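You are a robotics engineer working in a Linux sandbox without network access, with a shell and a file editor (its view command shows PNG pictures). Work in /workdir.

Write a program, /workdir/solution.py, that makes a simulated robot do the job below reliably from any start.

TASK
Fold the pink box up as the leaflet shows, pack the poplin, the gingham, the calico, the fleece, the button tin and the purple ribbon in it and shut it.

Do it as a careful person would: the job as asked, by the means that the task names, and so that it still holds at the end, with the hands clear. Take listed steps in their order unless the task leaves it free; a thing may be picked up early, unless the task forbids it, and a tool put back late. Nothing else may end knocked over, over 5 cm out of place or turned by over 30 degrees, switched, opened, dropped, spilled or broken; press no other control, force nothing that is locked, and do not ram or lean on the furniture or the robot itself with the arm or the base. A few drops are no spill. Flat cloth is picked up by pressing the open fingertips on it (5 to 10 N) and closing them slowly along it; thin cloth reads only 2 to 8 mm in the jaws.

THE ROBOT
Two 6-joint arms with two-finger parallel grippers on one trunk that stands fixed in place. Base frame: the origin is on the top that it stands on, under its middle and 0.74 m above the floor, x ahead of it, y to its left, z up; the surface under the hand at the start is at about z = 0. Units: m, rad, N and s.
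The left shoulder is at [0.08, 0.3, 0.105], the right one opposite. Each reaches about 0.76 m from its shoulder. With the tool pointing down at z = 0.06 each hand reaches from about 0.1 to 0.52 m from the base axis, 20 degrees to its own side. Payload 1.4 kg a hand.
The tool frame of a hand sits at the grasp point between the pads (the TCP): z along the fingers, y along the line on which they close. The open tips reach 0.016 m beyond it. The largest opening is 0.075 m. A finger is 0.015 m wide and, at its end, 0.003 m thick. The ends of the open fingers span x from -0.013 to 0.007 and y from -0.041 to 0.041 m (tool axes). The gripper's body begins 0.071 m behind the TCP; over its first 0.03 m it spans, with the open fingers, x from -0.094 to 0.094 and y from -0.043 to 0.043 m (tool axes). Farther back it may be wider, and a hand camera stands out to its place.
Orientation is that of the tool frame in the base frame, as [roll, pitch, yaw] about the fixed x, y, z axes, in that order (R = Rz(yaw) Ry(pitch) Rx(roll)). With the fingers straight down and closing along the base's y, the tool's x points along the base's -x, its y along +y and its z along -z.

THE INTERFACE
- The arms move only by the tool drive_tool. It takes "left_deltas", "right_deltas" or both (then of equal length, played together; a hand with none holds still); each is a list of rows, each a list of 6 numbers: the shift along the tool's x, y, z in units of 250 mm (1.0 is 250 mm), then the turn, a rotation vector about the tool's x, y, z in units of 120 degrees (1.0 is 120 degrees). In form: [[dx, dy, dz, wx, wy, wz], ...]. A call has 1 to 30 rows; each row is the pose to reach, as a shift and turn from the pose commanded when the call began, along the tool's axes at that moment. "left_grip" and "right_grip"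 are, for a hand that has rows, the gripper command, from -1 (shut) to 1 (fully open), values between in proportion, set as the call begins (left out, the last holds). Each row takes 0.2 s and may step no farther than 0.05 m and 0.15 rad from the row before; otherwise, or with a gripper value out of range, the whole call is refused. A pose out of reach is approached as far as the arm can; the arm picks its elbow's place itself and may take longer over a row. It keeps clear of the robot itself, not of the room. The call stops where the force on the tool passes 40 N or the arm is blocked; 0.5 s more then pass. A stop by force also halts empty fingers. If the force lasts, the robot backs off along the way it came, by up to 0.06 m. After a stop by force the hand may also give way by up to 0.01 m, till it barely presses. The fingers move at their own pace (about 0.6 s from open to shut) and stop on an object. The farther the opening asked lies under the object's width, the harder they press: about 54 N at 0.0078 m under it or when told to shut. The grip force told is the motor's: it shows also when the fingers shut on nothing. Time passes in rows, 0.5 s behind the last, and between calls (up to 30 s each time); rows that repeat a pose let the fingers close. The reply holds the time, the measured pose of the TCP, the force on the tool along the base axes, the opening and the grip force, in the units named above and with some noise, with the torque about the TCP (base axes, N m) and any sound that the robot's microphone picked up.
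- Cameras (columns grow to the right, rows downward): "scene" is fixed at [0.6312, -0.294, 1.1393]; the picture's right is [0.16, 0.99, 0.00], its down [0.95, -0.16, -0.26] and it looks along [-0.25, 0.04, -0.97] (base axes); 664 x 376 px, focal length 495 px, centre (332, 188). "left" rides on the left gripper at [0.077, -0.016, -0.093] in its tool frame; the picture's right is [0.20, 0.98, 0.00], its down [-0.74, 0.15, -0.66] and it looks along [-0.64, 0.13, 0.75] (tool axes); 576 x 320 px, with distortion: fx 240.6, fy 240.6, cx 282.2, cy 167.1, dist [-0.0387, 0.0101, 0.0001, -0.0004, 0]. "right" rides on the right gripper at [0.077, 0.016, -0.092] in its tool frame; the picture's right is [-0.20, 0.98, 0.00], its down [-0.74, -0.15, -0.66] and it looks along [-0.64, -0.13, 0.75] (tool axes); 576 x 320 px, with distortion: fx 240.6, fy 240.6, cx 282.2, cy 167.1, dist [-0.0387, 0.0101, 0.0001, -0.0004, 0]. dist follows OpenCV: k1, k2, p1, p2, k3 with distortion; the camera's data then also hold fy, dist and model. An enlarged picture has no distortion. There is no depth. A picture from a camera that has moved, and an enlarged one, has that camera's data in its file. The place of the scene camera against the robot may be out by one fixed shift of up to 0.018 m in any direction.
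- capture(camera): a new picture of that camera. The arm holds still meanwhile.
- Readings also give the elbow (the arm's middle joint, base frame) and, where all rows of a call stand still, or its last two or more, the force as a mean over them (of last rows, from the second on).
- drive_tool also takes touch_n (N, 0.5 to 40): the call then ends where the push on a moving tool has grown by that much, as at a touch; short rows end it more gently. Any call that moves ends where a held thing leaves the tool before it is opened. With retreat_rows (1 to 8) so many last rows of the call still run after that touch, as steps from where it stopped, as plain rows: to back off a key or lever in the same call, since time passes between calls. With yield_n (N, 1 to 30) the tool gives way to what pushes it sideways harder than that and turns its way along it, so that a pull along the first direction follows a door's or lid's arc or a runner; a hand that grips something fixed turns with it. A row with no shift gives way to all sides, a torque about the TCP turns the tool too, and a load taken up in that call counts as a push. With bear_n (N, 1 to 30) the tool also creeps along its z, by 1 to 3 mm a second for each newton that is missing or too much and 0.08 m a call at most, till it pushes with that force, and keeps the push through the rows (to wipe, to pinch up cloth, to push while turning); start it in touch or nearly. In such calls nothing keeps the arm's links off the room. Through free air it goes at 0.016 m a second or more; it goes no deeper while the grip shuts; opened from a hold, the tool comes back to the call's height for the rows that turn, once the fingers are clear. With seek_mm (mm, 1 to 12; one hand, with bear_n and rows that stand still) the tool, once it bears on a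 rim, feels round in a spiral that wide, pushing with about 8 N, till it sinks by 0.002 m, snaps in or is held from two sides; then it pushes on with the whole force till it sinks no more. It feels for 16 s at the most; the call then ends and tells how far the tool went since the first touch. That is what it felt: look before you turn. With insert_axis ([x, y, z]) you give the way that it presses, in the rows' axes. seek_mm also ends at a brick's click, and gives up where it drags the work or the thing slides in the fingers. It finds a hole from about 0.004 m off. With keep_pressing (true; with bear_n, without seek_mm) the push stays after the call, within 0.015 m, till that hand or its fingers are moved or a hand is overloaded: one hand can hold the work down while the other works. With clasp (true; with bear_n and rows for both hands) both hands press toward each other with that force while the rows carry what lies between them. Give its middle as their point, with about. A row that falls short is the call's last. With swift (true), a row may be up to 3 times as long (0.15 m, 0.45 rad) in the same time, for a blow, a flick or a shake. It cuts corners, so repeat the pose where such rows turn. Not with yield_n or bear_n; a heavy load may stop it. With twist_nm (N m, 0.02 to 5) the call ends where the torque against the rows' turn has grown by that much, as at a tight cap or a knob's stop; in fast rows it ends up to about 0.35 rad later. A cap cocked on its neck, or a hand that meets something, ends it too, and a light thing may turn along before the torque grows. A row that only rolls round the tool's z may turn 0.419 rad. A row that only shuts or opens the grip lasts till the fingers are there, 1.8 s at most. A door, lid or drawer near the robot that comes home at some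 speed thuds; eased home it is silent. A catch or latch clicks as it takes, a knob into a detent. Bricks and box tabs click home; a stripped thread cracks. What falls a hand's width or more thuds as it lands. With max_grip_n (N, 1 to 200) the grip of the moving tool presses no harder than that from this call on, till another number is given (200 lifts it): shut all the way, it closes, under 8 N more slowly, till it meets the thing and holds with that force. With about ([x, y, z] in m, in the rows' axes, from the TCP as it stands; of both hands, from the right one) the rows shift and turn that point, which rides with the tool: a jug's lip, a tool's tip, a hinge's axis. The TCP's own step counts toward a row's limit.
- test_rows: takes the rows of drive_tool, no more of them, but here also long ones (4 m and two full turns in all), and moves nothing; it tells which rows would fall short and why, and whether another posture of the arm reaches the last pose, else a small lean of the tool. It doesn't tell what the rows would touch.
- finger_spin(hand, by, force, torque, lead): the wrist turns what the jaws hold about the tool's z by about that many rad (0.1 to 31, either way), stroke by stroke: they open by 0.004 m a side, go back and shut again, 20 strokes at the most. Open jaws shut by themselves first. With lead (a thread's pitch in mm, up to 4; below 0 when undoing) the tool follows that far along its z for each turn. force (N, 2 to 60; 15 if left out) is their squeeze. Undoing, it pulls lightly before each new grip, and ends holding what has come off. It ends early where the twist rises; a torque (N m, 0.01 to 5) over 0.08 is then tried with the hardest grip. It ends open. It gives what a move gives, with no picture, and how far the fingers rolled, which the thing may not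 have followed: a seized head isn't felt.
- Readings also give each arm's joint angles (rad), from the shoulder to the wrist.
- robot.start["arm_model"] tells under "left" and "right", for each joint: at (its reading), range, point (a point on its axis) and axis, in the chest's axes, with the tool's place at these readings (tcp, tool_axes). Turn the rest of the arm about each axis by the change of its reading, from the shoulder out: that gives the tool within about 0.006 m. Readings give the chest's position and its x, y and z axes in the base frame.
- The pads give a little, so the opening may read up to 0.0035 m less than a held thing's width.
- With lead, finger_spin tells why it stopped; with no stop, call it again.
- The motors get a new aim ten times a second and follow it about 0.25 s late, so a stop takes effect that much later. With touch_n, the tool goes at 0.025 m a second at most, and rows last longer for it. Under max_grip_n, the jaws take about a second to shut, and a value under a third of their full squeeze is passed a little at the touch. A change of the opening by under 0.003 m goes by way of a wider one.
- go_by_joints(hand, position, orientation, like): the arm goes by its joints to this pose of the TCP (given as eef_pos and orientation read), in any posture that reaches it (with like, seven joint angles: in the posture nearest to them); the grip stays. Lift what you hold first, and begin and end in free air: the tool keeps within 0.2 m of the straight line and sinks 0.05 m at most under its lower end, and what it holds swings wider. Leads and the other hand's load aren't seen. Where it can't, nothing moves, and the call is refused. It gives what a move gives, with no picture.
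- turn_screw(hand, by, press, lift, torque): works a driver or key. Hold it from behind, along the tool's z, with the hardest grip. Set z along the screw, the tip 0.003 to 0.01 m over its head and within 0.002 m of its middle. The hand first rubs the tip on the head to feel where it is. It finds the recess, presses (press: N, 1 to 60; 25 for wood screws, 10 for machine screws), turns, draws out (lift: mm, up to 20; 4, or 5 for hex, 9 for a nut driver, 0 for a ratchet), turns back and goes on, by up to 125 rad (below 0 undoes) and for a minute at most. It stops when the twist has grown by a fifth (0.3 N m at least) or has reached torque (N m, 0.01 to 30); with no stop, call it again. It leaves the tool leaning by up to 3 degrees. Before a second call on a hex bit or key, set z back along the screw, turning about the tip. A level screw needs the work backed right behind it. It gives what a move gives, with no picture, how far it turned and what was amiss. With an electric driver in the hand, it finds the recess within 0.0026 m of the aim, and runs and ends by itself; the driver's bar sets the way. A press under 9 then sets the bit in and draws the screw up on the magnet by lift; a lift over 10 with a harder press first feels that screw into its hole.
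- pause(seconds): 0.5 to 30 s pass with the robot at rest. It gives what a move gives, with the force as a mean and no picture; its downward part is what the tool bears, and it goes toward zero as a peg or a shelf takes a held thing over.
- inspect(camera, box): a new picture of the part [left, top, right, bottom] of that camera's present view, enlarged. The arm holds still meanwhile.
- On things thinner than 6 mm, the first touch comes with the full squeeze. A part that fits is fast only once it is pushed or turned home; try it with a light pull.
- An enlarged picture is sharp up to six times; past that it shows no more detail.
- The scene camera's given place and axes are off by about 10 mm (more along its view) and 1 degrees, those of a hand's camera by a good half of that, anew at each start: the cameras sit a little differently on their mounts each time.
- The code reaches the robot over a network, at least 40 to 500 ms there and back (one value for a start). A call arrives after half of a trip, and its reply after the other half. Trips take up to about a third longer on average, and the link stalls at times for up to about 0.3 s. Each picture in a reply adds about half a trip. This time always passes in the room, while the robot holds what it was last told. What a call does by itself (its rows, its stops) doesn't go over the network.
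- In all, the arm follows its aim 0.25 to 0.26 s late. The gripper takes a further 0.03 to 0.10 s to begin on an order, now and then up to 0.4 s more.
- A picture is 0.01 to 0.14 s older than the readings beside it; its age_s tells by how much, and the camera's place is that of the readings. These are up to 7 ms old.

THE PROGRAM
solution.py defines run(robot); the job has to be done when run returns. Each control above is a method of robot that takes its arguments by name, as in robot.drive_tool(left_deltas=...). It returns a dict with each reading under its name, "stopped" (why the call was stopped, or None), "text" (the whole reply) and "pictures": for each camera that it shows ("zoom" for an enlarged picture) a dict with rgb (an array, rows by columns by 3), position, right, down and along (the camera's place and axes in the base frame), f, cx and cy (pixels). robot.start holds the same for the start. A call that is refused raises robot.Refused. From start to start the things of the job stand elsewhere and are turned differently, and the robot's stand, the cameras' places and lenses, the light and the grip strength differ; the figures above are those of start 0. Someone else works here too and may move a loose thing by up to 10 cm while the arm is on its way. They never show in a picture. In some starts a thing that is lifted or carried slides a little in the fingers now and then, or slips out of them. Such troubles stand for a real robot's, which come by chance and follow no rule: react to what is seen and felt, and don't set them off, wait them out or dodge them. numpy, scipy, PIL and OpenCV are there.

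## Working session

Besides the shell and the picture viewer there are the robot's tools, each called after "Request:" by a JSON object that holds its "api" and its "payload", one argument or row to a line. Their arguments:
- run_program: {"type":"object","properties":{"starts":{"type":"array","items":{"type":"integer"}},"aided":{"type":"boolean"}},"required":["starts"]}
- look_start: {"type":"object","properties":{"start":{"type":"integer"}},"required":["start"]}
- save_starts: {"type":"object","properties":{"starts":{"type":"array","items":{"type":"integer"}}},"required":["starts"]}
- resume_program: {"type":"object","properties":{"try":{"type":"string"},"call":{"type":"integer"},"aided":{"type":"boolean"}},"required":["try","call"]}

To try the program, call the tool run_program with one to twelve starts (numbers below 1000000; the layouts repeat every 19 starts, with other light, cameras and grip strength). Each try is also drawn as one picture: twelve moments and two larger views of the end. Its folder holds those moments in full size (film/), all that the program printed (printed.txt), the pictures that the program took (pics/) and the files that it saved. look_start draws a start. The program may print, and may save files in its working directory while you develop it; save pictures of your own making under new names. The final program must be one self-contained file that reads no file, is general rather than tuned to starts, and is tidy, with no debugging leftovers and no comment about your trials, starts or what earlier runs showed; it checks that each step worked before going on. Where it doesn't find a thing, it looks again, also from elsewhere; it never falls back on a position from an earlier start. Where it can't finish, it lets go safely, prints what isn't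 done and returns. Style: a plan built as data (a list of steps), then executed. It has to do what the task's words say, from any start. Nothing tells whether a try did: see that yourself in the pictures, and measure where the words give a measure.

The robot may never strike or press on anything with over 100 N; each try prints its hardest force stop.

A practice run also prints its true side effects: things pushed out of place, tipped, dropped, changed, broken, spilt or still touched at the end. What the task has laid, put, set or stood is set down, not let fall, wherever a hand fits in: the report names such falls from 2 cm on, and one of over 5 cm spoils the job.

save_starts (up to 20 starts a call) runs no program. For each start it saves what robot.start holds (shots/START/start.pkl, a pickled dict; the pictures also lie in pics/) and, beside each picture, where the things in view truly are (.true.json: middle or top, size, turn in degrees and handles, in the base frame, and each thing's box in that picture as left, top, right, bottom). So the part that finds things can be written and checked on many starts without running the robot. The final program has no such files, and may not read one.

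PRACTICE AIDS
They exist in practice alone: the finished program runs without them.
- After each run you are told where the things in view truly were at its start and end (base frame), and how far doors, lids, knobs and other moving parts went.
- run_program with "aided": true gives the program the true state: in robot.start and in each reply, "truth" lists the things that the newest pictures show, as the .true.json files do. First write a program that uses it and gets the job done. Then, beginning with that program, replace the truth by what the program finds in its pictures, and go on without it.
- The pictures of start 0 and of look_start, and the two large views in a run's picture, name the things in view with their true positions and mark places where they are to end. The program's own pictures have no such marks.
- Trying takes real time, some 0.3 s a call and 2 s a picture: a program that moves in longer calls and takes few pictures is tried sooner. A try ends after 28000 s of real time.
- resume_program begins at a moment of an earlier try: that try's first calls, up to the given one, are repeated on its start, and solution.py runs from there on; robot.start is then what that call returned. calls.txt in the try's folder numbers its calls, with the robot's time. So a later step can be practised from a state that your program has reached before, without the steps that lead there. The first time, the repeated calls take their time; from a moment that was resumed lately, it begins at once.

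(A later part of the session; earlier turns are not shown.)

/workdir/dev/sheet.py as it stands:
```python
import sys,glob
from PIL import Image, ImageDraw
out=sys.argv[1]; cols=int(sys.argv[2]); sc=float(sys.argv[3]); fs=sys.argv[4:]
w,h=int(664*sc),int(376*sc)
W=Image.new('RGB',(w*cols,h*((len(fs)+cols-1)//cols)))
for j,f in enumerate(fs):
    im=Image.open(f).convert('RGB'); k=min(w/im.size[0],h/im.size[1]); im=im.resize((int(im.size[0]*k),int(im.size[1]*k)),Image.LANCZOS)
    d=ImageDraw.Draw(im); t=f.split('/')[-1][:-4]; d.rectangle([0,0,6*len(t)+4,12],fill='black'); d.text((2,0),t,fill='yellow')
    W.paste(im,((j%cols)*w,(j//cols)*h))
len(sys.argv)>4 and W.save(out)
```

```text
truly, at the start (base frame, m): pink box middle [0.255, -0.36, 0.002], turned 170.0 degrees; poplin middle [0.14, 0.035, 0.016], turned 10.0 degrees; pink box inside top [0.255, -0.362, 0.003], turned 170.0 degrees; gingham middle [0.251, 0.047, 0.016], turned 5.0 degrees; calico middle [0.149, -0.042, 0.016], turned 4.0 degrees; fleece middle [0.261, -0.03, 0.016], turned 9.0 degrees; button tin middle [0.165, -0.119, 0.017], turned 7.0 degrees; purple ribbon middle [0.264, -0.107, 0.017], turned 7.0 degrees; pink box left front ear middle [0.39, -0.29, 0.002], turned to 0.0 degrees (shut 90.0, open 0.0); pink box left side middle [0.375, -0.381, 0.002], turned to 0.0 degrees (shut 90.0, open 0.0); pink box front wall middle [0.271, -0.27, 0.002], turned to -0.0 degrees (shut 90.0, open 0.0); pink box wall top middle [0.275, -0.247, 0.002], turned to -0.0 degrees (shut 90.0, open 0.0); pink box inner wall middle [0.278, -0.225, 0.002], turned to 0.0 degrees (shut 90.0, open 0.0); pink box left back ear middle [0.359, -0.47, 0.002], turned to 0.0 degrees (shut 90.0, open 0.0); pink box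 back wall middle [0.24, -0.45, 0.002], turned to -0.0 degrees (shut 90.0, open 0.0); pink box right front ear middle [0.152, -0.248, 0.002], turned to 0.0 degrees (shut 90.0, open 0.0)
truly, at the end (base frame, m): pink box middle [0.287, -0.267, 0.002], turned -90.0 degrees; poplin middle [0.303, -0.328, 0.011], turned -179.0 degrees; pink box inside top [0.289, -0.267, 0.003], turned -90.0 degrees; gingham middle [0.304, -0.325, 0.027], turned -3.0 degrees; calico middle [0.308, -0.268, 0.011], turned 178.0 degrees; fleece middle [0.306, -0.266, 0.027], turned 0.0 degrees; button tin middle [0.26, -0.208, 0.012], turned 32.0 degrees; purple ribbon middle [0.332, -0.211, 0.012], turned 47.0 degrees; pink box right lid wing middle [0.393, -0.368, 0.1], turned to 74.0 degrees (shut 90.0, open 0.0); pink box right side middle [0.288, -0.369, 0.021], turned to 88.8 degrees (shut 90.0, open 0.0); pink box right back ear middle [0.356, -0.347, 0.021], turned to 90.0 degrees (shut 90.0, open 0.0); pink box lid middle [0.405, -0.267, 0.094], turned to 25.7 degrees (shut 90.0, open 0.0); pink box lid flap middle [0.411, -0.267, 0.162], turned to 89.1 degrees (shut 90.0, open 0.0); pink box back wall middle [0.372, -0.267, 0.016], turned to 46.9 degrees (shut 90.0, open 0.0); pink box wall top middle [0.219, -0.268, 0.041], turned to 88.0 degrees (shut 90.0, open 0.0); pink box inner wall middle [0.222, -0.268, 0.022], turned to 90.9 degrees (shut 90.0, open 0.0)
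truly, parts that move: pink box left front ear turns from 90 (shut) to 0 (open) degrees: 0 at the start, -28.8 to 151.7 on the way, 89.5 at the end; pink box left side turns from 90 (shut) to 0 (open) degrees: 0 at the start, 0 to 148.3 on the way, 88.6 at the end; pink box front wall turns from 90 (shut) to 0 (open) degrees: -0 at the start, -0.4 to 90.8 on the way, 89.2 at the end; pink box wall top turns from 90 (shut) to 0 (open) degrees: -0 at the start, -0.1 to 98.5 on the way, 88 at the end; pink box inner wall turns from 90 (shut) to 0 (open) degrees: 0 at the start, 0 to 108.7 on the way, 90.9 at the end; pink box left back ear turns from 90 (shut) to 0 (open) degrees: 0 at the start, -29.5 to 151.3 on the way, 89.2 at the end; pink box back wall turns from 90 (shut) to 0 (open) degrees: -0 at the start, -1.2 to 90.7 on the way, 46.9 at the end; pink box right front ear turns from 90 (shut) to 0 (open) degrees: 0 at the start, -28.2 to 149.9 on the way, 89.5 at the end
Trying again to tuck the lid's wings in: the lid stands at 28 degrees.
Trying again to tuck the lid's wings in: the lid stands at 27 degrees.
Trying again to tuck the lid's wings in: the box has moved.
Trying again to tuck the lid's wings in: the lid stands at 28 degrees.
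Trying again to tuck the lid's wings in: the box has moved.
Could not tuck the lid's wings in: the lid stands at 29 degrees.
Not done: tuck the lid's wings in; shut the lid

start 219: the program ran to its end; ended at 1482 s after 732 calls; force stops 0; side effects: none; picture: runs/107_start219/film.png
truly, at the start (base frame, m): pink box middle [0.371, -0.375, 0.002], turned -161.0 degrees; poplin middle [0.372, 0.08, 0.016], turned -107.0 degrees; pink box inside top [0.371, -0.376, 0.003], turned -161.0 degrees; gingham middle [0.333, -0.025, 0.016], turned -112.0 degrees; calico middle [0.298, 0.107, 0.016], turned -113.0 degrees; fleece middle [0.259, 0.002, 0.016], turned -108.0 degrees; button tin middle [0.223, 0.128, 0.017], turned -110.0 degrees; purple ribbon middle [0.189, 0.034, 0.017], turned -110.0 degrees; pink box front wall middle [0.341, -0.288, 0.002], turned to -0.0 degrees (shut 90.0, open 0.0); pink box wall top middle [0.334, -0.267, 0.002], turned to -0.0 degrees (shut 90.0, open 0.0); pink box left front ear middle [0.455, -0.248, 0.002], turned to 0.0 degrees (shut 90.0, open 0.0); pink box inner wall middle [0.327, -0.246, 0.002], turned to 0.0 degrees (shut 90.0, open 0.0); pink box left side middle [0.485, -0.336, 0.002], turned to 0.0 degrees (shut 90.0, open 0.0); pink box back wall middle [0.4, -0.461, 0.002], turned to -0.0 degrees (shut 90.0, open 0.0); pink box left back ear middle [0.514, -0.421, 0.002], turned to 0.0 degrees (shut 90.0, open 0.0); pink box right side middle [0.256, -0.414, 0.002], turned to 0.0 degrees (shut 90.0, open 0.0)
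truly, at the end (base frame, m): pink box middle [0.301, -0.201, 0.002], turned -87.0 degrees; poplin middle [0.305, -0.141, 0.011], turned -178.0 degrees; pink box inside top [0.303, -0.2, 0.003], turned -87.0 degrees; gingham middle [0.307, -0.141, 0.027], turned -176.0 degrees; calico middle [0.31, -0.198, 0.011], turned -177.0 degrees; fleece middle [0.307, -0.198, 0.027], turned -177.0 degrees; pink box right side middle [0.307, -0.302, 0.021], turned to 89.0 degrees (shut 90.0, open 0.0); leaflet middle [0.074, -0.66, 0.133], turned 97.0 degrees; pink box lid middle [0.306, -0.2, 0.039], turned to 90.8 degrees (shut 90.0, open 0.0); pink box wall top middle [0.233, -0.204, 0.041], turned to 88.2 degrees (shut 90.0, open 0.0); pink box lid flap middle [0.24, -0.204, 0.022], turned to 89.6 degrees (shut 90.0, open 0.0); pink box inner wall middle [0.237, -0.204, 0.022], turned to 90.7 degrees (shut 90.0, open 0.0); pink box front wall middle [0.229, -0.204, 0.021], turned to 89.2 degrees (shut 90.0, open 0.0); goods board middle [0.279, 0.054, 0.004], turned -110.0 degrees; pink box back wall middle [0.373, -0.197, 0.021], turned to 90.6 degrees (shut 90.0, open 0.0); pink box left front ear middle [0.229, -0.127, 0.021], turned to 89.5 degrees (shut 90.0, open 0.0)
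truly, parts that move: pink box front wall turns from 90 (shut) to 0 (open) degrees: -0 at the start, -0.3 to 90 on the way, 89.2 at the end; pink box wall top turns from 90 (shut) to 0 (open) degrees: -0 at the start, -0.1 to 98.3 on the way, 88.2 at the end; pink box left front ear turns from 90 (shut) to 0 (open) degrees: 0 at the start, -29.4 to 152.4 on the way, 89.5 at the end; pink box inner wall turns from 90 (shut) to 0 (open) degrees: 0 at the start, 0 to 107 on the way, 90.7 at the end; pink box left side turns from 90 (shut) to 0 (open) degrees: 0 at the start, 0 to 148.4 on the way, 89 at the end; pink box back wall turns from 90 (shut) to 0 (open) degrees: -0 at the start, -1.4 to 90.7 on the way, 90.6 at the end; pink box left back ear turns from 90 (shut) to 0 (open) degrees: 0 at the start, -30.1 to 151.7 on the way, 89.5 at the end; pink box right side turns from 90 (shut) to 0 (open) degrees: 0 at the start, 0 to 149.1 on the way, 89 at the end
The box is folded, packed and shut.

start 220: the program ran to its end; ended at 1472 s after 708 calls; force stops 0; side effects: none; picture: runs/107_start220/film.png
truly, at the start (base frame, m): pink box middle [0.315, -0.271, 0.002], turned 99.0 degrees; poplin middle [0.289, -0.027, 0.016], turned 138.0 degrees; gingham middle [0.211, 0.054, 0.016], turned 133.0 degrees; calico middle [0.345, 0.028, 0.016], turned 132.0 degrees; fleece middle [0.267, 0.109, 0.016], turned 137.0 degrees; button tin middle [0.396, 0.087, 0.017], turned 135.0 degrees; purple ribbon middle [0.326, 0.158, 0.017], turned 135.0 degrees; pink box front wall middle [0.405, -0.257, 0.002], turned to -0.0 degrees (shut 90.0, open 0.0); pink box wall top middle [0.427, -0.253, 0.002], turned to -0.0 degrees (shut 90.0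, open 0.0); pink box inner wall middle [0.449, -0.25, 0.002], turned to 0.0 degrees (shut 90.0, open 0.0); pink box left front ear middle [0.425, -0.376, 0.002], turned to 0.0 degrees (shut 90.0, open 0.0); pink box left side middle [0.333, -0.39, 0.002], turned to 0.0 degrees (shut 90.0, open 0.0); pink box right front ear middle [0.387, -0.137, 0.002], turned to 0.0 degrees (shut 90.0, open 0.0); pink box back wall middle [0.224, -0.285, 0.002], turned to -0.0 degrees (shut 90.0, open 0.0); pink box right side middle [0.296, -0.151, 0.002], turned to 0.0 degrees (shut 90.0, open 0.0); pink box left back ear middle [0.244, -0.404, 0.002], turned to 0.0 degrees (shut 90.0, open 0.0)
truly, at the end (base frame, m): pink box middle [0.293, -0.198, 0.002], turned -84.0 degrees; pink box inside top [0.294, -0.198, 0.003], turned -84.0 degrees; calico middle [0.299, -0.198, 0.011], turned 3.0 degrees; fleece middle [0.299, -0.198, 0.027], turned -172.0 degrees; button tin middle [0.259, -0.146, 0.012], turned -168.0 degrees; purple ribbon middle [0.316, -0.139, 0.012], turned 141.0 degrees; pink box right side middle [0.304, -0.299, 0.021], turned to 89.1 degrees (shut 90.0, open 0.0); pink box right lid wing middle [0.306, -0.295, 0.024], turned to 87.0 degrees (shut 90.0, open 0.0); leaflet middle [0.028, -0.675, 0.133], turned 105.0 degrees; goods board middle [0.304, 0.069, 0.004], turned 134.0 degrees; pink box lid middle [0.297, -0.197, 0.039], turned to 91.0 degrees (shut 90.0, open 0.0); pink box wall top middle [0.224, -0.205, 0.041], turned to 88.8 degrees (shut 90.0, open 0.0); pink box lid flap middle [0.231, -0.205, 0.022], turned to 89.4 degrees (shut 90.0, open 0.0); pink box inner wall middle [0.228, -0.205, 0.022], turned to 90.1 degrees (shut 90.0, open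 0.0); pink box front wall middle [0.221, -0.206, 0.021], turned to 89.2 degrees (shut 90.0, open 0.0); pink box back wall middle [0.364, -0.19, 0.021], turned to 90.6 degrees (shut 90.0, open 0.0)
truly, parts that move: pink box front wall turns from 90 (shut) to 0 (open) degrees: -0 at the start, -2.6 to 90.7 on the way, 89.2 at the end; pink box wall top turns from 90 (shut) to 0 (open) degrees: -0 at the start, -0 to 98.5 on the way, 88.8 at the end; pink box inner wall turns from 90 (shut) to 0 (open) degrees: 0 at the start, 0 to 107.8 on the way, 90.1 at the end; pink box left front ear turns from 90 (shut) to 0 (open) degrees: 0 at the start, -29.3 to 151.9 on the way, 89.5 at the end; pink box left side turns from 90 (shut) to 0 (open) degrees: 0 at the start, 0 to 148.4 on the way, 89.1 at the end; pink box right front ear turns from 90 (shut) to 0 (open) degrees: 0 at the start, -29.2 to 150.3 on the way, 89.5 at the end; pink box back wall turns from 90 (shut) to 0 (open) degrees: -0 at the start, -1.1 to 90.6 on the way, 90.6 at the end; pink box right side turns from 90 (shut) to 0 (open) degrees: 0 at the start, 0 to 148.3 on the way, 89.1 at the end
The box is folded, packed and shut.

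start 221: the program ran to its end; ended at 1500 s after 715 calls; force stops 0; side effects: none; picture: runs/107_start221/film.png
truly, at the start (base frame, m): pink box middle [0.339, -0.307, 0.002], turned 81.0 degrees; poplin middle [0.307, -0.052, 0.016], turned -152.0 degrees; pink box inside top [0.337, -0.307, 0.003], turned 81.0 degrees; gingham middle [0.205, -0.098, 0.016], turned -157.0 degrees; calico middle [0.275, 0.018, 0.016], turned -158.0 degrees; fleece middle [0.173, -0.027, 0.016], turned -153.0 degrees; button tin middle [0.237, 0.087, 0.017], turned -155.0 degrees; purple ribbon middle [0.146, 0.045, 0.017], turned -155.0 degrees; pink box front wall middle [0.429, -0.322, 0.002], turned to -0.0 degrees (shut 90.0, open 0.0); pink box wall top middle [0.452, -0.325, 0.002], turned to -0.0 degrees (shut 90.0, open 0.0); pink box inner wall middle [0.474, -0.329, 0.002], turned to 0.0 degrees (shut 90.0, open 0.0); pink box right front ear middle [0.45, -0.203, 0.002], turned to 0.0 degrees (shut 90.0, open 0.0); pink box right side middle [0.359, -0.187, 0.002], turned to 0.0 degrees (shut 90.0, open 0.0); pink box left front ear middle [0.411, -0.441, 0.002], turned to 0.0 degrees (shut 90.0, open 0.0); pink box back wall middle [0.249, -0.292, 0.002], turned to -0.0 degrees (shut 90.0, open 0.0); pink box left side middle [0.32, -0.427, 0.002], turned to 0.0 degrees (shut 90.0, open 0.0)
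truly, at the end (base frame, m): pink box middle [0.302, -0.25, 0.002], turned -88.0 degrees; pink box inside top [0.303, -0.25, 0.003], turned -88.0 degrees; button tin middle [0.277, -0.191, 0.012], turned -164.0 degrees; purple ribbon middle [0.333, -0.19, 0.012], turned -144.0 degrees; pink box right side middle [0.305, -0.352, 0.021], turned to 89.1 degrees (shut 90.0, open 0.0); leaflet middle [0.032, -0.67, 0.133], turned 99.0 degrees; pink box lid middle [0.306, -0.25, 0.039], turned to 90.7 degrees (shut 90.0, open 0.0); pink box wall top middle [0.233, -0.252, 0.041], turned to 84.9 degrees (shut 90.0, open 0.0); pink box lid flap middle [0.24, -0.252, 0.022], turned to 89.7 degrees (shut 90.0, open 0.0); pink box inner wall middle [0.237, -0.252, 0.022], turned to 94.0 degrees (shut 90.0, open 0.0); pink box front wall middle [0.23, -0.252, 0.021], turned to 89.2 degrees (shut 90.0, open 0.0); pink box back wall middle [0.373, -0.248, 0.021], turned to 90.6 degrees (shut 90.0, open 0.0); pink box left front ear middle [0.231, -0.174, 0.021], turned to 89.5 degrees (shut 90.0, open 0.0); pink box left lid wing middle [0.301, -0.152, 0.024], turned to 87.0 degrees (shut 90.0, open 0.0); pink box left side middle [0.299, -0.148, 0.021], turned to 89.1 degrees (shut 90.0, open 0.0); goods board middle [0.224, -0.005, 0.004], turned -155.0 degrees
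truly, parts that move: pink box front wall turns from 90 (shut) to 0 (open) degrees: -0 at the start, -0.1 to 90.6 on the way, 89.2 at the end; pink box wall top turns from 90 (shut) to 0 (open) degrees: -0 at the start, -0 to 98.1 on the way, 84.9 at the end; pink box inner wall turns from 90 (shut) to 0 (open) degrees: 0 at the start, 0 to 107.9 on the way, 94 at the end; pink box right front ear turns from 90 (shut) to 0 (open) degrees: 0 at the start, -28.7 to 150.6 on the way, 89.5 at the end; pink box right side turns from 90 (shut) to 0 (open) degrees: 0 at the start, 0 to 148.2 on the way, 89.1 at the end; pink box left front ear turns from 90 (shut) to 0 (open) degrees: 0 at the start, -30.3 to 151.9 on the way, 89.5 at the end; pink box back wall turns from 90 (shut) to 0 (open) degrees: -0 at the start, -1.4 to 90.7 on the way, 90.6 at the end; pink box left side turns from 90 (shut) to 0 (open) degrees: 0 at the start, 0 to 148.6 on the way, 89.1 at the end
The box is folded, packed and shut.

start 222: the program ran to its end; ended at 1589 s after 802 calls; force stops 0; side effects: none; picture: runs/107_start222/film.png
truly, at the start (base frame, m): pink box middle [0.338, -0.276, 0.002], turned -158.0 degrees; poplin middle [0.132, 0.081, 0.016], turned 36.0 degrees; pink box inside top [0.338, -0.277, 0.003], turned -158.0 degrees; gingham middle [0.227, 0.141, 0.016], turned 31.0 degrees; calico middle [0.175, 0.015, 0.016], turned 30.0 degrees; fleece middle [0.269, 0.076, 0.016], turned 35.0 degrees; button tin middle [0.223, -0.047, 0.017], turned 33.0 degrees; purple ribbon middle [0.306, 0.008, 0.017], turned 33.0 degrees; pink box back wall middle [0.373, -0.36, 0.002], turned to -0.0 degrees (shut 90.0, open 0.0); pink box left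 side middle [0.45, -0.23, 0.002], turned to 0.0 degrees (shut 90.0, open 0.0); pink box left back ear middle [0.484, -0.313, 0.002], turned to 0.0 degrees (shut 90.0, open 0.0); pink box front wall middle [0.303, -0.192, 0.002], turned to -0.0 degrees (shut 90.0, open 0.0); pink box lid middle [0.406, -0.44, 0.002], turned to -0.0 degrees (shut 90.0, open 0.0); pink box left lid wing middle [0.51, -0.399, 0.002], turned to 0.0 degrees (shut 90.0, open 0.0); pink box left front ear middle [0.414, -0.144, 0.002], turned to 0.0 degrees (shut 90.0, open 0.0); pink box wall top middle [0.294, -0.17, 0.002], turned to -0.0 degrees (shut 90.0, open 0.0)
truly, at the end (base frame, m): pink box middle [0.292, -0.209, 0.002], turned -90.0 degrees; poplin middle [0.303, -0.149, 0.011], turned -179.0 degrees; pink box inside top [0.294, -0.209, 0.003], turned -90.0 degrees; gingham middle [0.3, -0.149, 0.027], turned 3.0 degrees; calico middle [0.3, -0.208, 0.011], turned 1.0 degrees; pink box right side middle [0.292, -0.311, 0.021], turned to 89.1 degrees (shut 90.0, open 0.0); pink box right lid wing middle [0.295, -0.307, 0.024], turned to 87.0 degrees (shut 90.0, open 0.0); leaflet middle [0.013, -0.658, 0.133], turned 89.0 degrees; pink box lid middle [0.297, -0.209, 0.039], turned to 91.1 degrees (shut 90.0, open 0.0); pink box wall top middle [0.223, -0.209, 0.041], turned to 87.4 degrees (shut 90.0, open 0.0); pink box lid flap middle [0.23, -0.209, 0.021], turned to 89.3 degrees (shut 90.0, open 0.0); pink box inner wall middle [0.227, -0.209, 0.022], turned to 91.5 degrees (shut 90.0, open 0.0); pink box back wall middle [0.363, -0.209, 0.021], turned to 90.6 degrees (shut 90.0, open 0.0); pink box front wall middle [0.22, -0.209, 0.021], turned to 89.2 degrees (shut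 90.0, open 0.0); goods board middle [0.222, 0.046, 0.004], turned 33.0 degrees; pink box left front ear middle [0.223, -0.132, 0.021], turned to 89.5 degrees (shut 90.0, open 0.0)
truly, parts that move: pink box back wall turns from 90 (shut) to 0 (open) degrees: -0 at the start, -1 to 90.7 on the way, 90.6 at the end; pink box left side turns from 90 (shut) to 0 (open) degrees: 0 at the start, 0 to 148.5 on the way, 89.1 at the end; pink box left back ear turns from 90 (shut) to 0 (open) degrees: 0 at the start, -30.4 to 150.9 on the way, 89.1 at the end; pink box front wall turns from 90 (shut) to 0 (open) degrees: -0 at the start, -0.1 to 89.9 on the way, 89.2 at the end; pink box lid turns from 90 (shut) to 0 (open) degrees: -0 at the start, -0.6 to 91.1 on the way, 91.1 at the end; pink box left lid wing turns from 90 (shut) to 0 (open) degrees: 0 at the start, 0 to 106.8 on the way, 87 at the end; pink box left front ear turns from 90 (shut) to 0 (open) degrees: 0 at the start, -29.7 to 152 on the way, 89.5 at the end; pink box wall top turns from 90 (shut) to 0 (open) degrees: -0 at the start, -0.1 to 98.1 on the way, 87.4 at the end
The box is folded, packed and shut.

start 223: the program ran to its end; ended at 2289 s after 1095 calls; force stops 0; side effects: none; picture: runs/107_start223/film.png
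truly, at the start (base frame, m): pink box middle [0.253, -0.203, 0.002], turned 67.0 degrees; poplin middle [0.42, 0.175, 0.016], turned -124.0 degrees; pink box inside top [0.251, -0.203, 0.003], turned 67.0 degrees; gingham middle [0.352, 0.086, 0.016], turned -129.0 degrees; calico middle [0.357, 0.222, 0.016], turned -130.0 degrees; fleece middle [0.29, 0.133, 0.016], turned -125.0 degrees; button tin middle [0.291, 0.264, 0.017], turned -127.0 degrees; purple ribbon middle [0.232, 0.184, 0.017], turned -127.0 degrees; pink box inner wall middle [0.379, -0.256, 0.002], turned to 0.0 degrees (shut 90.0, open 0.0); pink box wall top middle [0.358, -0.247, 0.002], turned to -0.0 degrees (shut 90.0, open 0.0); pink box front wall middle [0.337, -0.239, 0.002], turned to -0.0 degrees (shut 90.0, open 0.0); pink box left front ear middle [0.291, -0.351, 0.002], turned to 0.0 degrees (shut 90.0, open 0.0); goods board middle [0.324, 0.177, 0.004], turned -127.0 degrees; pink box right front ear middle [0.385, -0.128, 0.002], turned to 0.0 degrees (shut 90.0, open 0.0); pink box left side middle [0.206, -0.315, 0.002], turned to 0.0 degrees (shut 90.0, open 0.0); pink box right side middle [0.3, -0.092, 0.002], turned to 0.0 degrees (shut 90.0, open 0.0)
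truly, at the end (base frame, m): pink box middle [0.303, -0.175, 0.002], turned -86.0 degrees; poplin middle [0.302, -0.117, 0.011], turned -172.0 degrees; pink box inside top [0.305, -0.175, 0.003], turned -86.0 degrees; gingham middle [0.31, -0.173, 0.011], turned -176.0 degrees; calico middle [0.303, -0.119, 0.027], turned -176.0 degrees; fleece middle [0.312, -0.174, 0.027], turned -173.0 degrees; button tin middle [0.269, 0.028, 0.009], turned 55.0 degrees; purple ribbon middle [0.232, 0.184, 0.017], turned -127.0 degrees; goods board middle [0.324, 0.177, 0.004], turned -127.0 degrees; pink box right side middle [0.311, -0.276, 0.021], turned to 88.9 degrees (shut 90.0, open 0.0); leaflet middle [0.019, -0.639, 0.133], turned 74.0 degrees; pink box right back ear middle [0.378, -0.249, 0.021], turned to 88.9 degrees (shut 90.0, open 0.0); pink box right lid wing middle [0.472, -0.268, 0.063], turned to 50.6 degrees (shut 90.0, open 0.0); pink box wall top middle [0.235, -0.18, 0.041], turned to 90.0 degrees (shut 90.0, open 0.0); pink box inner wall middle [0.239, -0.18, 0.021], turned to 88.9 degrees (shut 90.0, open 0.0); pink box front wall middle [0.232, -0.18, 0.021], turned to 89.2 degrees (shut 90.0, open 0.0)
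truly, parts that move: pink box inner wall turns from 90 (shut) to 0 (open) degrees: 0 at the start, 0 to 109.2 on the way, 88.9 at the end; pink box wall top turns from 90 (shut) to 0 (open) degrees: -0 at the start, -0 to 98.4 on the way, 90 at the end; pink box front wall turns from 90 (shut) to 0 (open) degrees: -0 at the start, -0.1 to 90.4 on the way, 89.2 at the end; pink box left front ear turns from 90 (shut) to 0 (open) degrees: 0 at the start, -28.6 to 152.6 on the way, 89.5 at the end; pink box right front ear turns from 90 (shut) to 0 (open) degrees: 0 at the start, -29.5 to 150.1 on the way, 89.5 at the end; pink box left side turns from 90 (shut) to 0 (open) degrees: 0 at the start, 0 to 148.2 on the way, 89.9 at the end; pink box right side turns from 90 (shut) to 0 (open) degrees: 0 at the start, 0 to 148.4 on the way, 88.9 at the end; pink box left back ear turns from 90 (shut) to 0 (open) degrees: 0 at the start, -29.3 to 150.8 on the way, 89.1 at the end
Trying again to raise the back wall: the back wall stands at 28 degrees.
Trying again to pack the button tin: something has slipped from the jaws.
Trying again to pack the button tin: the button tin is nowhere to be seen.
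Trying again to pack the button tin: the button tin is nowhere to be seen.
Trying again to pack the button tin: the button tin is nowhere to be seen.
Trying again to pack the button tin: the button tin is nowhere to be seen.
Could not pack the button tin: the button tin is nowhere to be seen.
Not done: pack the button tin; pack the purple ribbon; tuck the lid's wings in; shut the lid
```

```bash
cd /workdir; for s in 213 218 223; do ls runs/107_start$s/pics | grep png | sort -n | tail -n 75 | sed 's/.png//' | tr '\n' ' '; echo; done; P=runs/107_start213/pics; python3 dev/sheet.py /tmp/a.png 4 0.75 $(ls $P | grep png | sort -n | tail -n 26 | head -n 16 | sed "s|^|$P/|"); P=runs/107_start223/pics; python3 dev/sheet.py /tmp/c.png 4 0.75 $(ls $P | grep png | sort -n | tail -n 28 | head -n 12 | sed "s|^|$P/|"); P=runs/107_start218/pics; python3 dev/sheet.py /tmp/b.png 4 0.75 $(ls $P | grep png | sort -n | tail -n 20 | sed "s|^|$P/|"); cat src/h_shutting.py
```

```text
142_scene 145_right 146_scene 157_right 158_scene 161_right 162_scene 173_right 174_scene 177_right 178_scene 188_right 189_scene 192_right 193_scene 204_right 205_scene 208_right 209_scene 220_right 221_scene 224_right 225_scene 234_right 235_scene 238_right 239_scene 248_right 249_scene 253_right 254_scene 266_right 267_scene 270_right 271_scene 283_right 284_scene 287_right 288_scene 299_right 300_scene 303_right 304_scene 315_right 316_scene 319_right 320_scene 330_right 331_scene 334_right 335_scene 352_right 353_scene 356_right 357_scene 361_right 362_scene 365_right 366_scene 372_right 373_scene 377_right 378_scene 384_right 385_scene 389_right 390_scene 396_right 397_scene 401_right 402_scene 408_right 409_scene 413_right 414_scene 
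924_right 925_scene 929_left 930_scene 938_left 939_scene 947_right 948_scene 952_right 953_scene 956_right 957_scene 961_right 962_scene 971_right 972_scene 975_right 976_scene 978_right 981_right 982_scene 986_left 987_scene 995_left 996_scene 1011_right 1012_scene 1016_right 1017_scene 1020_right 1021_scene 1025_right 1026_scene 1029_right 1030_scene 1039_right 1040_scene 1043_right 1044_scene 1048_right 1049_scene 1052_right 1053_scene 1055_right 1058_right 1059_scene 1063_left 1064_scene 1072_left 1073_scene 1081_right 1082_scene 1086_right 1087_scene 1090_right 1091_scene 1094_right 1095_scene 1104_right 1105_scene 1108_right 1109_scene 1111_right 1114_right 1115_scene 1119_left 1120_scene 1128_left 1129_scene 1143_right 1144_scene 1148_right 1149_scene 1152_right 1153_scene 
875_left 878_left 884_right 887_right 891_left 895_left 899_left 903_left 906_left 909_left 913_right 917_right 921_left 924_left 927_left 930_left 933_left 939_right 942_right 945_right 946_scene 951_left 954_left 957_left 960_left 963_left 966_left 969_left 972_left 975_left 981_right 984_right 988_left 991_left 996_left 1000_left 1003_left 1006_left 1010_right 1014_right 1018_left 1021_left 1024_left 1027_left 1030_left 1035_right 1038_right 1041_right 1042_scene 1047_left 1050_left 1053_left 1056_left 1059_left 1062_left 1065_left 1068_left 1071_left 1077_right 1080_right 1084_left 1087_left 1091_left 1096_left 1099_left 1102_left 1106_right 1110_right 1114_left 1117_left 1120_left 1123_left 1126_left 1131_right 1134_right 
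# ---------------------------------------------------------------- ways to shut the lid

# The lid's angle, how far from the lid's middle the inner fingertip stands on it (mm),
# the slant of the jaws' line against the lid, and the outer finger's push on the wing (N).
ASTRIDE = (143, 54, 25)
SQUEEZE_ROWS = ((141, 54, 25, 0), (140, 46, 25, 0.8), (135, 43, 28, 1.3), (132, 37.6, 31, 1.8), (131, 31, 33, 2.2),
                (131, 25.5, 33, 2.5), (134, 25, 33, 2.5))
LOWERING_ROWS = ((141, 26, 33, 2.3), (150, 27, 33, 2), (158, 32, 33, 1.6))
# The lid's angle, the opening of the jaws (mm), the hand's lean, and its push down and to the front (N).
FLAP_ROWS = ((158, 56, 12, 2, 0), (161, 45, 15, 2, -0.3), (163, 39, 19, 2, -0.6), (165, 33, 23, 2, -0.6),
             (168, 33, 25, 2.2, -0.6), (171, 33, 25, 2.2, -0.3), (173, 39, 12, 2.2, 0), (176, 45, 0, 2.2, 0),
             (180, 45, -3, 2.5, 0))
TUCKED = {"back wall": 88, "lid": 65, "left wing": 87, "right wing": 87}
SPRUNG_OPEN = {"back wall": 50, "lid": 28, "left wing": 50, "right wing": 50}


@dataclass
class Cage:
    """How one hand comes astride a wing, presses it in, lowers the lid and leaves."""
    lean: float
    flip: int
    approach: list
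    aims: list
    squeeze: list
    lowering: list
    retreat: list

    def __iter__(self):
        return iter(self.approach + self.squeeze + self.lowering)


def lid_frame(box, angle, wall):
    return box.changed({"back wall": wall, "lid": angle - wall}).frames()["lid"]


def astride(box, lid, s, slant, lean, flip):
    """The orientation of a hand astride a wing, and the corner of the inner fingertip that meets the lid."""
    jaws = flip * lid[:3, :3] @ vec(-s * np.cos(slant * DEG), 0, -np.sin(slant * DEG))
    across = unit(np.cross(jaws, box.T[:3, :3] @ rot(X * lean) @ -Z))
    return np.c_[across, jaws, np.cross(across, jaws)], mm(7 if across @ lid[:3, 2] > 0 else -13, flip * OPEN / 2, 16)


def holds(arm, box):
    """Bear on the front wall with the fingers' slanting edges, clear of the lid's way and of the other arm."""
    cramped = np.interp(box.T[1, 3], (-0.265, -0.22), (1, 0))
    for lean, aside in itertools.product((30, 35, 40, 45), vec(10, 8, 5, 0) + 9 * cramped):
        R = rot(X * lean) @ rot(-aside * vec(0, 0.75, 0.66)) @ axes_along(-Z, Y)
        T = box.T @ tip_at(mm(-62 - 2 * cramped, -65, 42.5), R, mm(-13, 0, 9))
        yield [T @ pose(mm(0, 0, -40)), T, arm.pressing(T, -Z * 5)]


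def cages(arm, box):
    s = -1 if arm.side == "left" else 1
    for lean, flip in itertools.product((0, 10, 20), (-1, 1)):
        def at(angle, x, slant):
            lid = lid_frame(box, angle, 88)
            return tip_at(apply(lid, mm(s * x, 212, 0)), *astride(box, lid, s, slant, lean, flip))

        def pushing(rows):
            return [arm.pressing(at(*row), box.T[:3, :3] @ vec(-s * push, -0.3, -0.3), mm(0, -flip * OPEN / 2, 8))
                    for *row, push in rows]

        approach = [moved_along(box, at(*ASTRIDE), s * out, 0, up) for out, up in ((18, 25), (18, 2), (0, 0))]
        retreat = [moved_along(box, at(157, 47, 28), s * out, 0, up) for out, up in ((0, 0), (5, 40), (100, 40))]
        yield Cage(lean, flip, approach, [at(*row[:3]) for row in SQUEEZE_ROWS], pushing(SQUEEZE_ROWS),
                   pushing(LOWERING_ROWS), [arm.within_reach(T) for T in retreat])


def swings(arm, box):
    """Hook the inner finger behind the lid's far edge, and draw the lid over till the hand stands astride it."""
    start, cage = box.lid_angle, easiest(arm, cages(arm, box))

    def frame(angle):
        return lid_frame(box, angle, min(88, box.angles["back wall"] + 0.55 * (angle - start)))

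    for first_lean in range(0, 50, 5):
        def at(angle):
            lid, lean = frame(angle), np.interp(angle, (110, 138), (first_lean, cage.lean))
            R, corner = astride(box, frame(138), 1, 28, lean, cage.flip)
            on_top = np.clip((angle - lean - 85) / 30, 0, 1)
            point = (1 - on_top) * (apply(lid, mm(68, 244, 0)) + R @ TIP) + on_top * apply(lid, mm(63.5, 212, 0))
            return arm.pressing(tip_at(point, R, corner), lid[:3, 2] * 0.7 * min(1, abs(angle - start) / 60))

        yield ([moved_along(box, at(start), 0, 20, up) for up in (55, 0)]
               + [at(angle) for angle in np.linspace(start, 135, 13)]
               + [arm.pressing(cage.approach[-1], -2 * Z - 0.8 * box.T[:3, 1])])


def flap_tucks(arm, box):
    """One fingertip bears on the lid while the jaws shut, so that the other draws the flap in."""
    for tilt, spin in itertools.product((0, 5, -5, 10, -10), (0, 180)):
        def at(angle, gap, lean, force, pull=0):
            R = box.T[:3, :3] @ rot(X * lean) @ rot(Z * spin) @ DOWN @ rot(Y * tilt)
            rear = mm(0, np.sign(R[:, 1] @ box.T[:3, 1]) * gap / 2, 16)
            T = tip_at(apply(lid_frame(box, angle, 90), mm(0, 211, 0)), R, rear)
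            return arm.pressing(T, -Z * force - box.T[:3, 1] * pull, rear), gap

        (first, wide), (last, narrow) = at(min(box.lid_angle, 180), *FLAP_ROWS[0][1:3], 0), at(*FLAP_ROWS[-1][:3], 0)
        yield Strokes([(raised(first, 45), wide), (first, wide)] + [at(*row) for row in FLAP_ROWS]
                      + [at(*FLAP_ROWS[-1][:3], 7, 1.5), (last, narrow), (raised(last, 45), narrow)])
```

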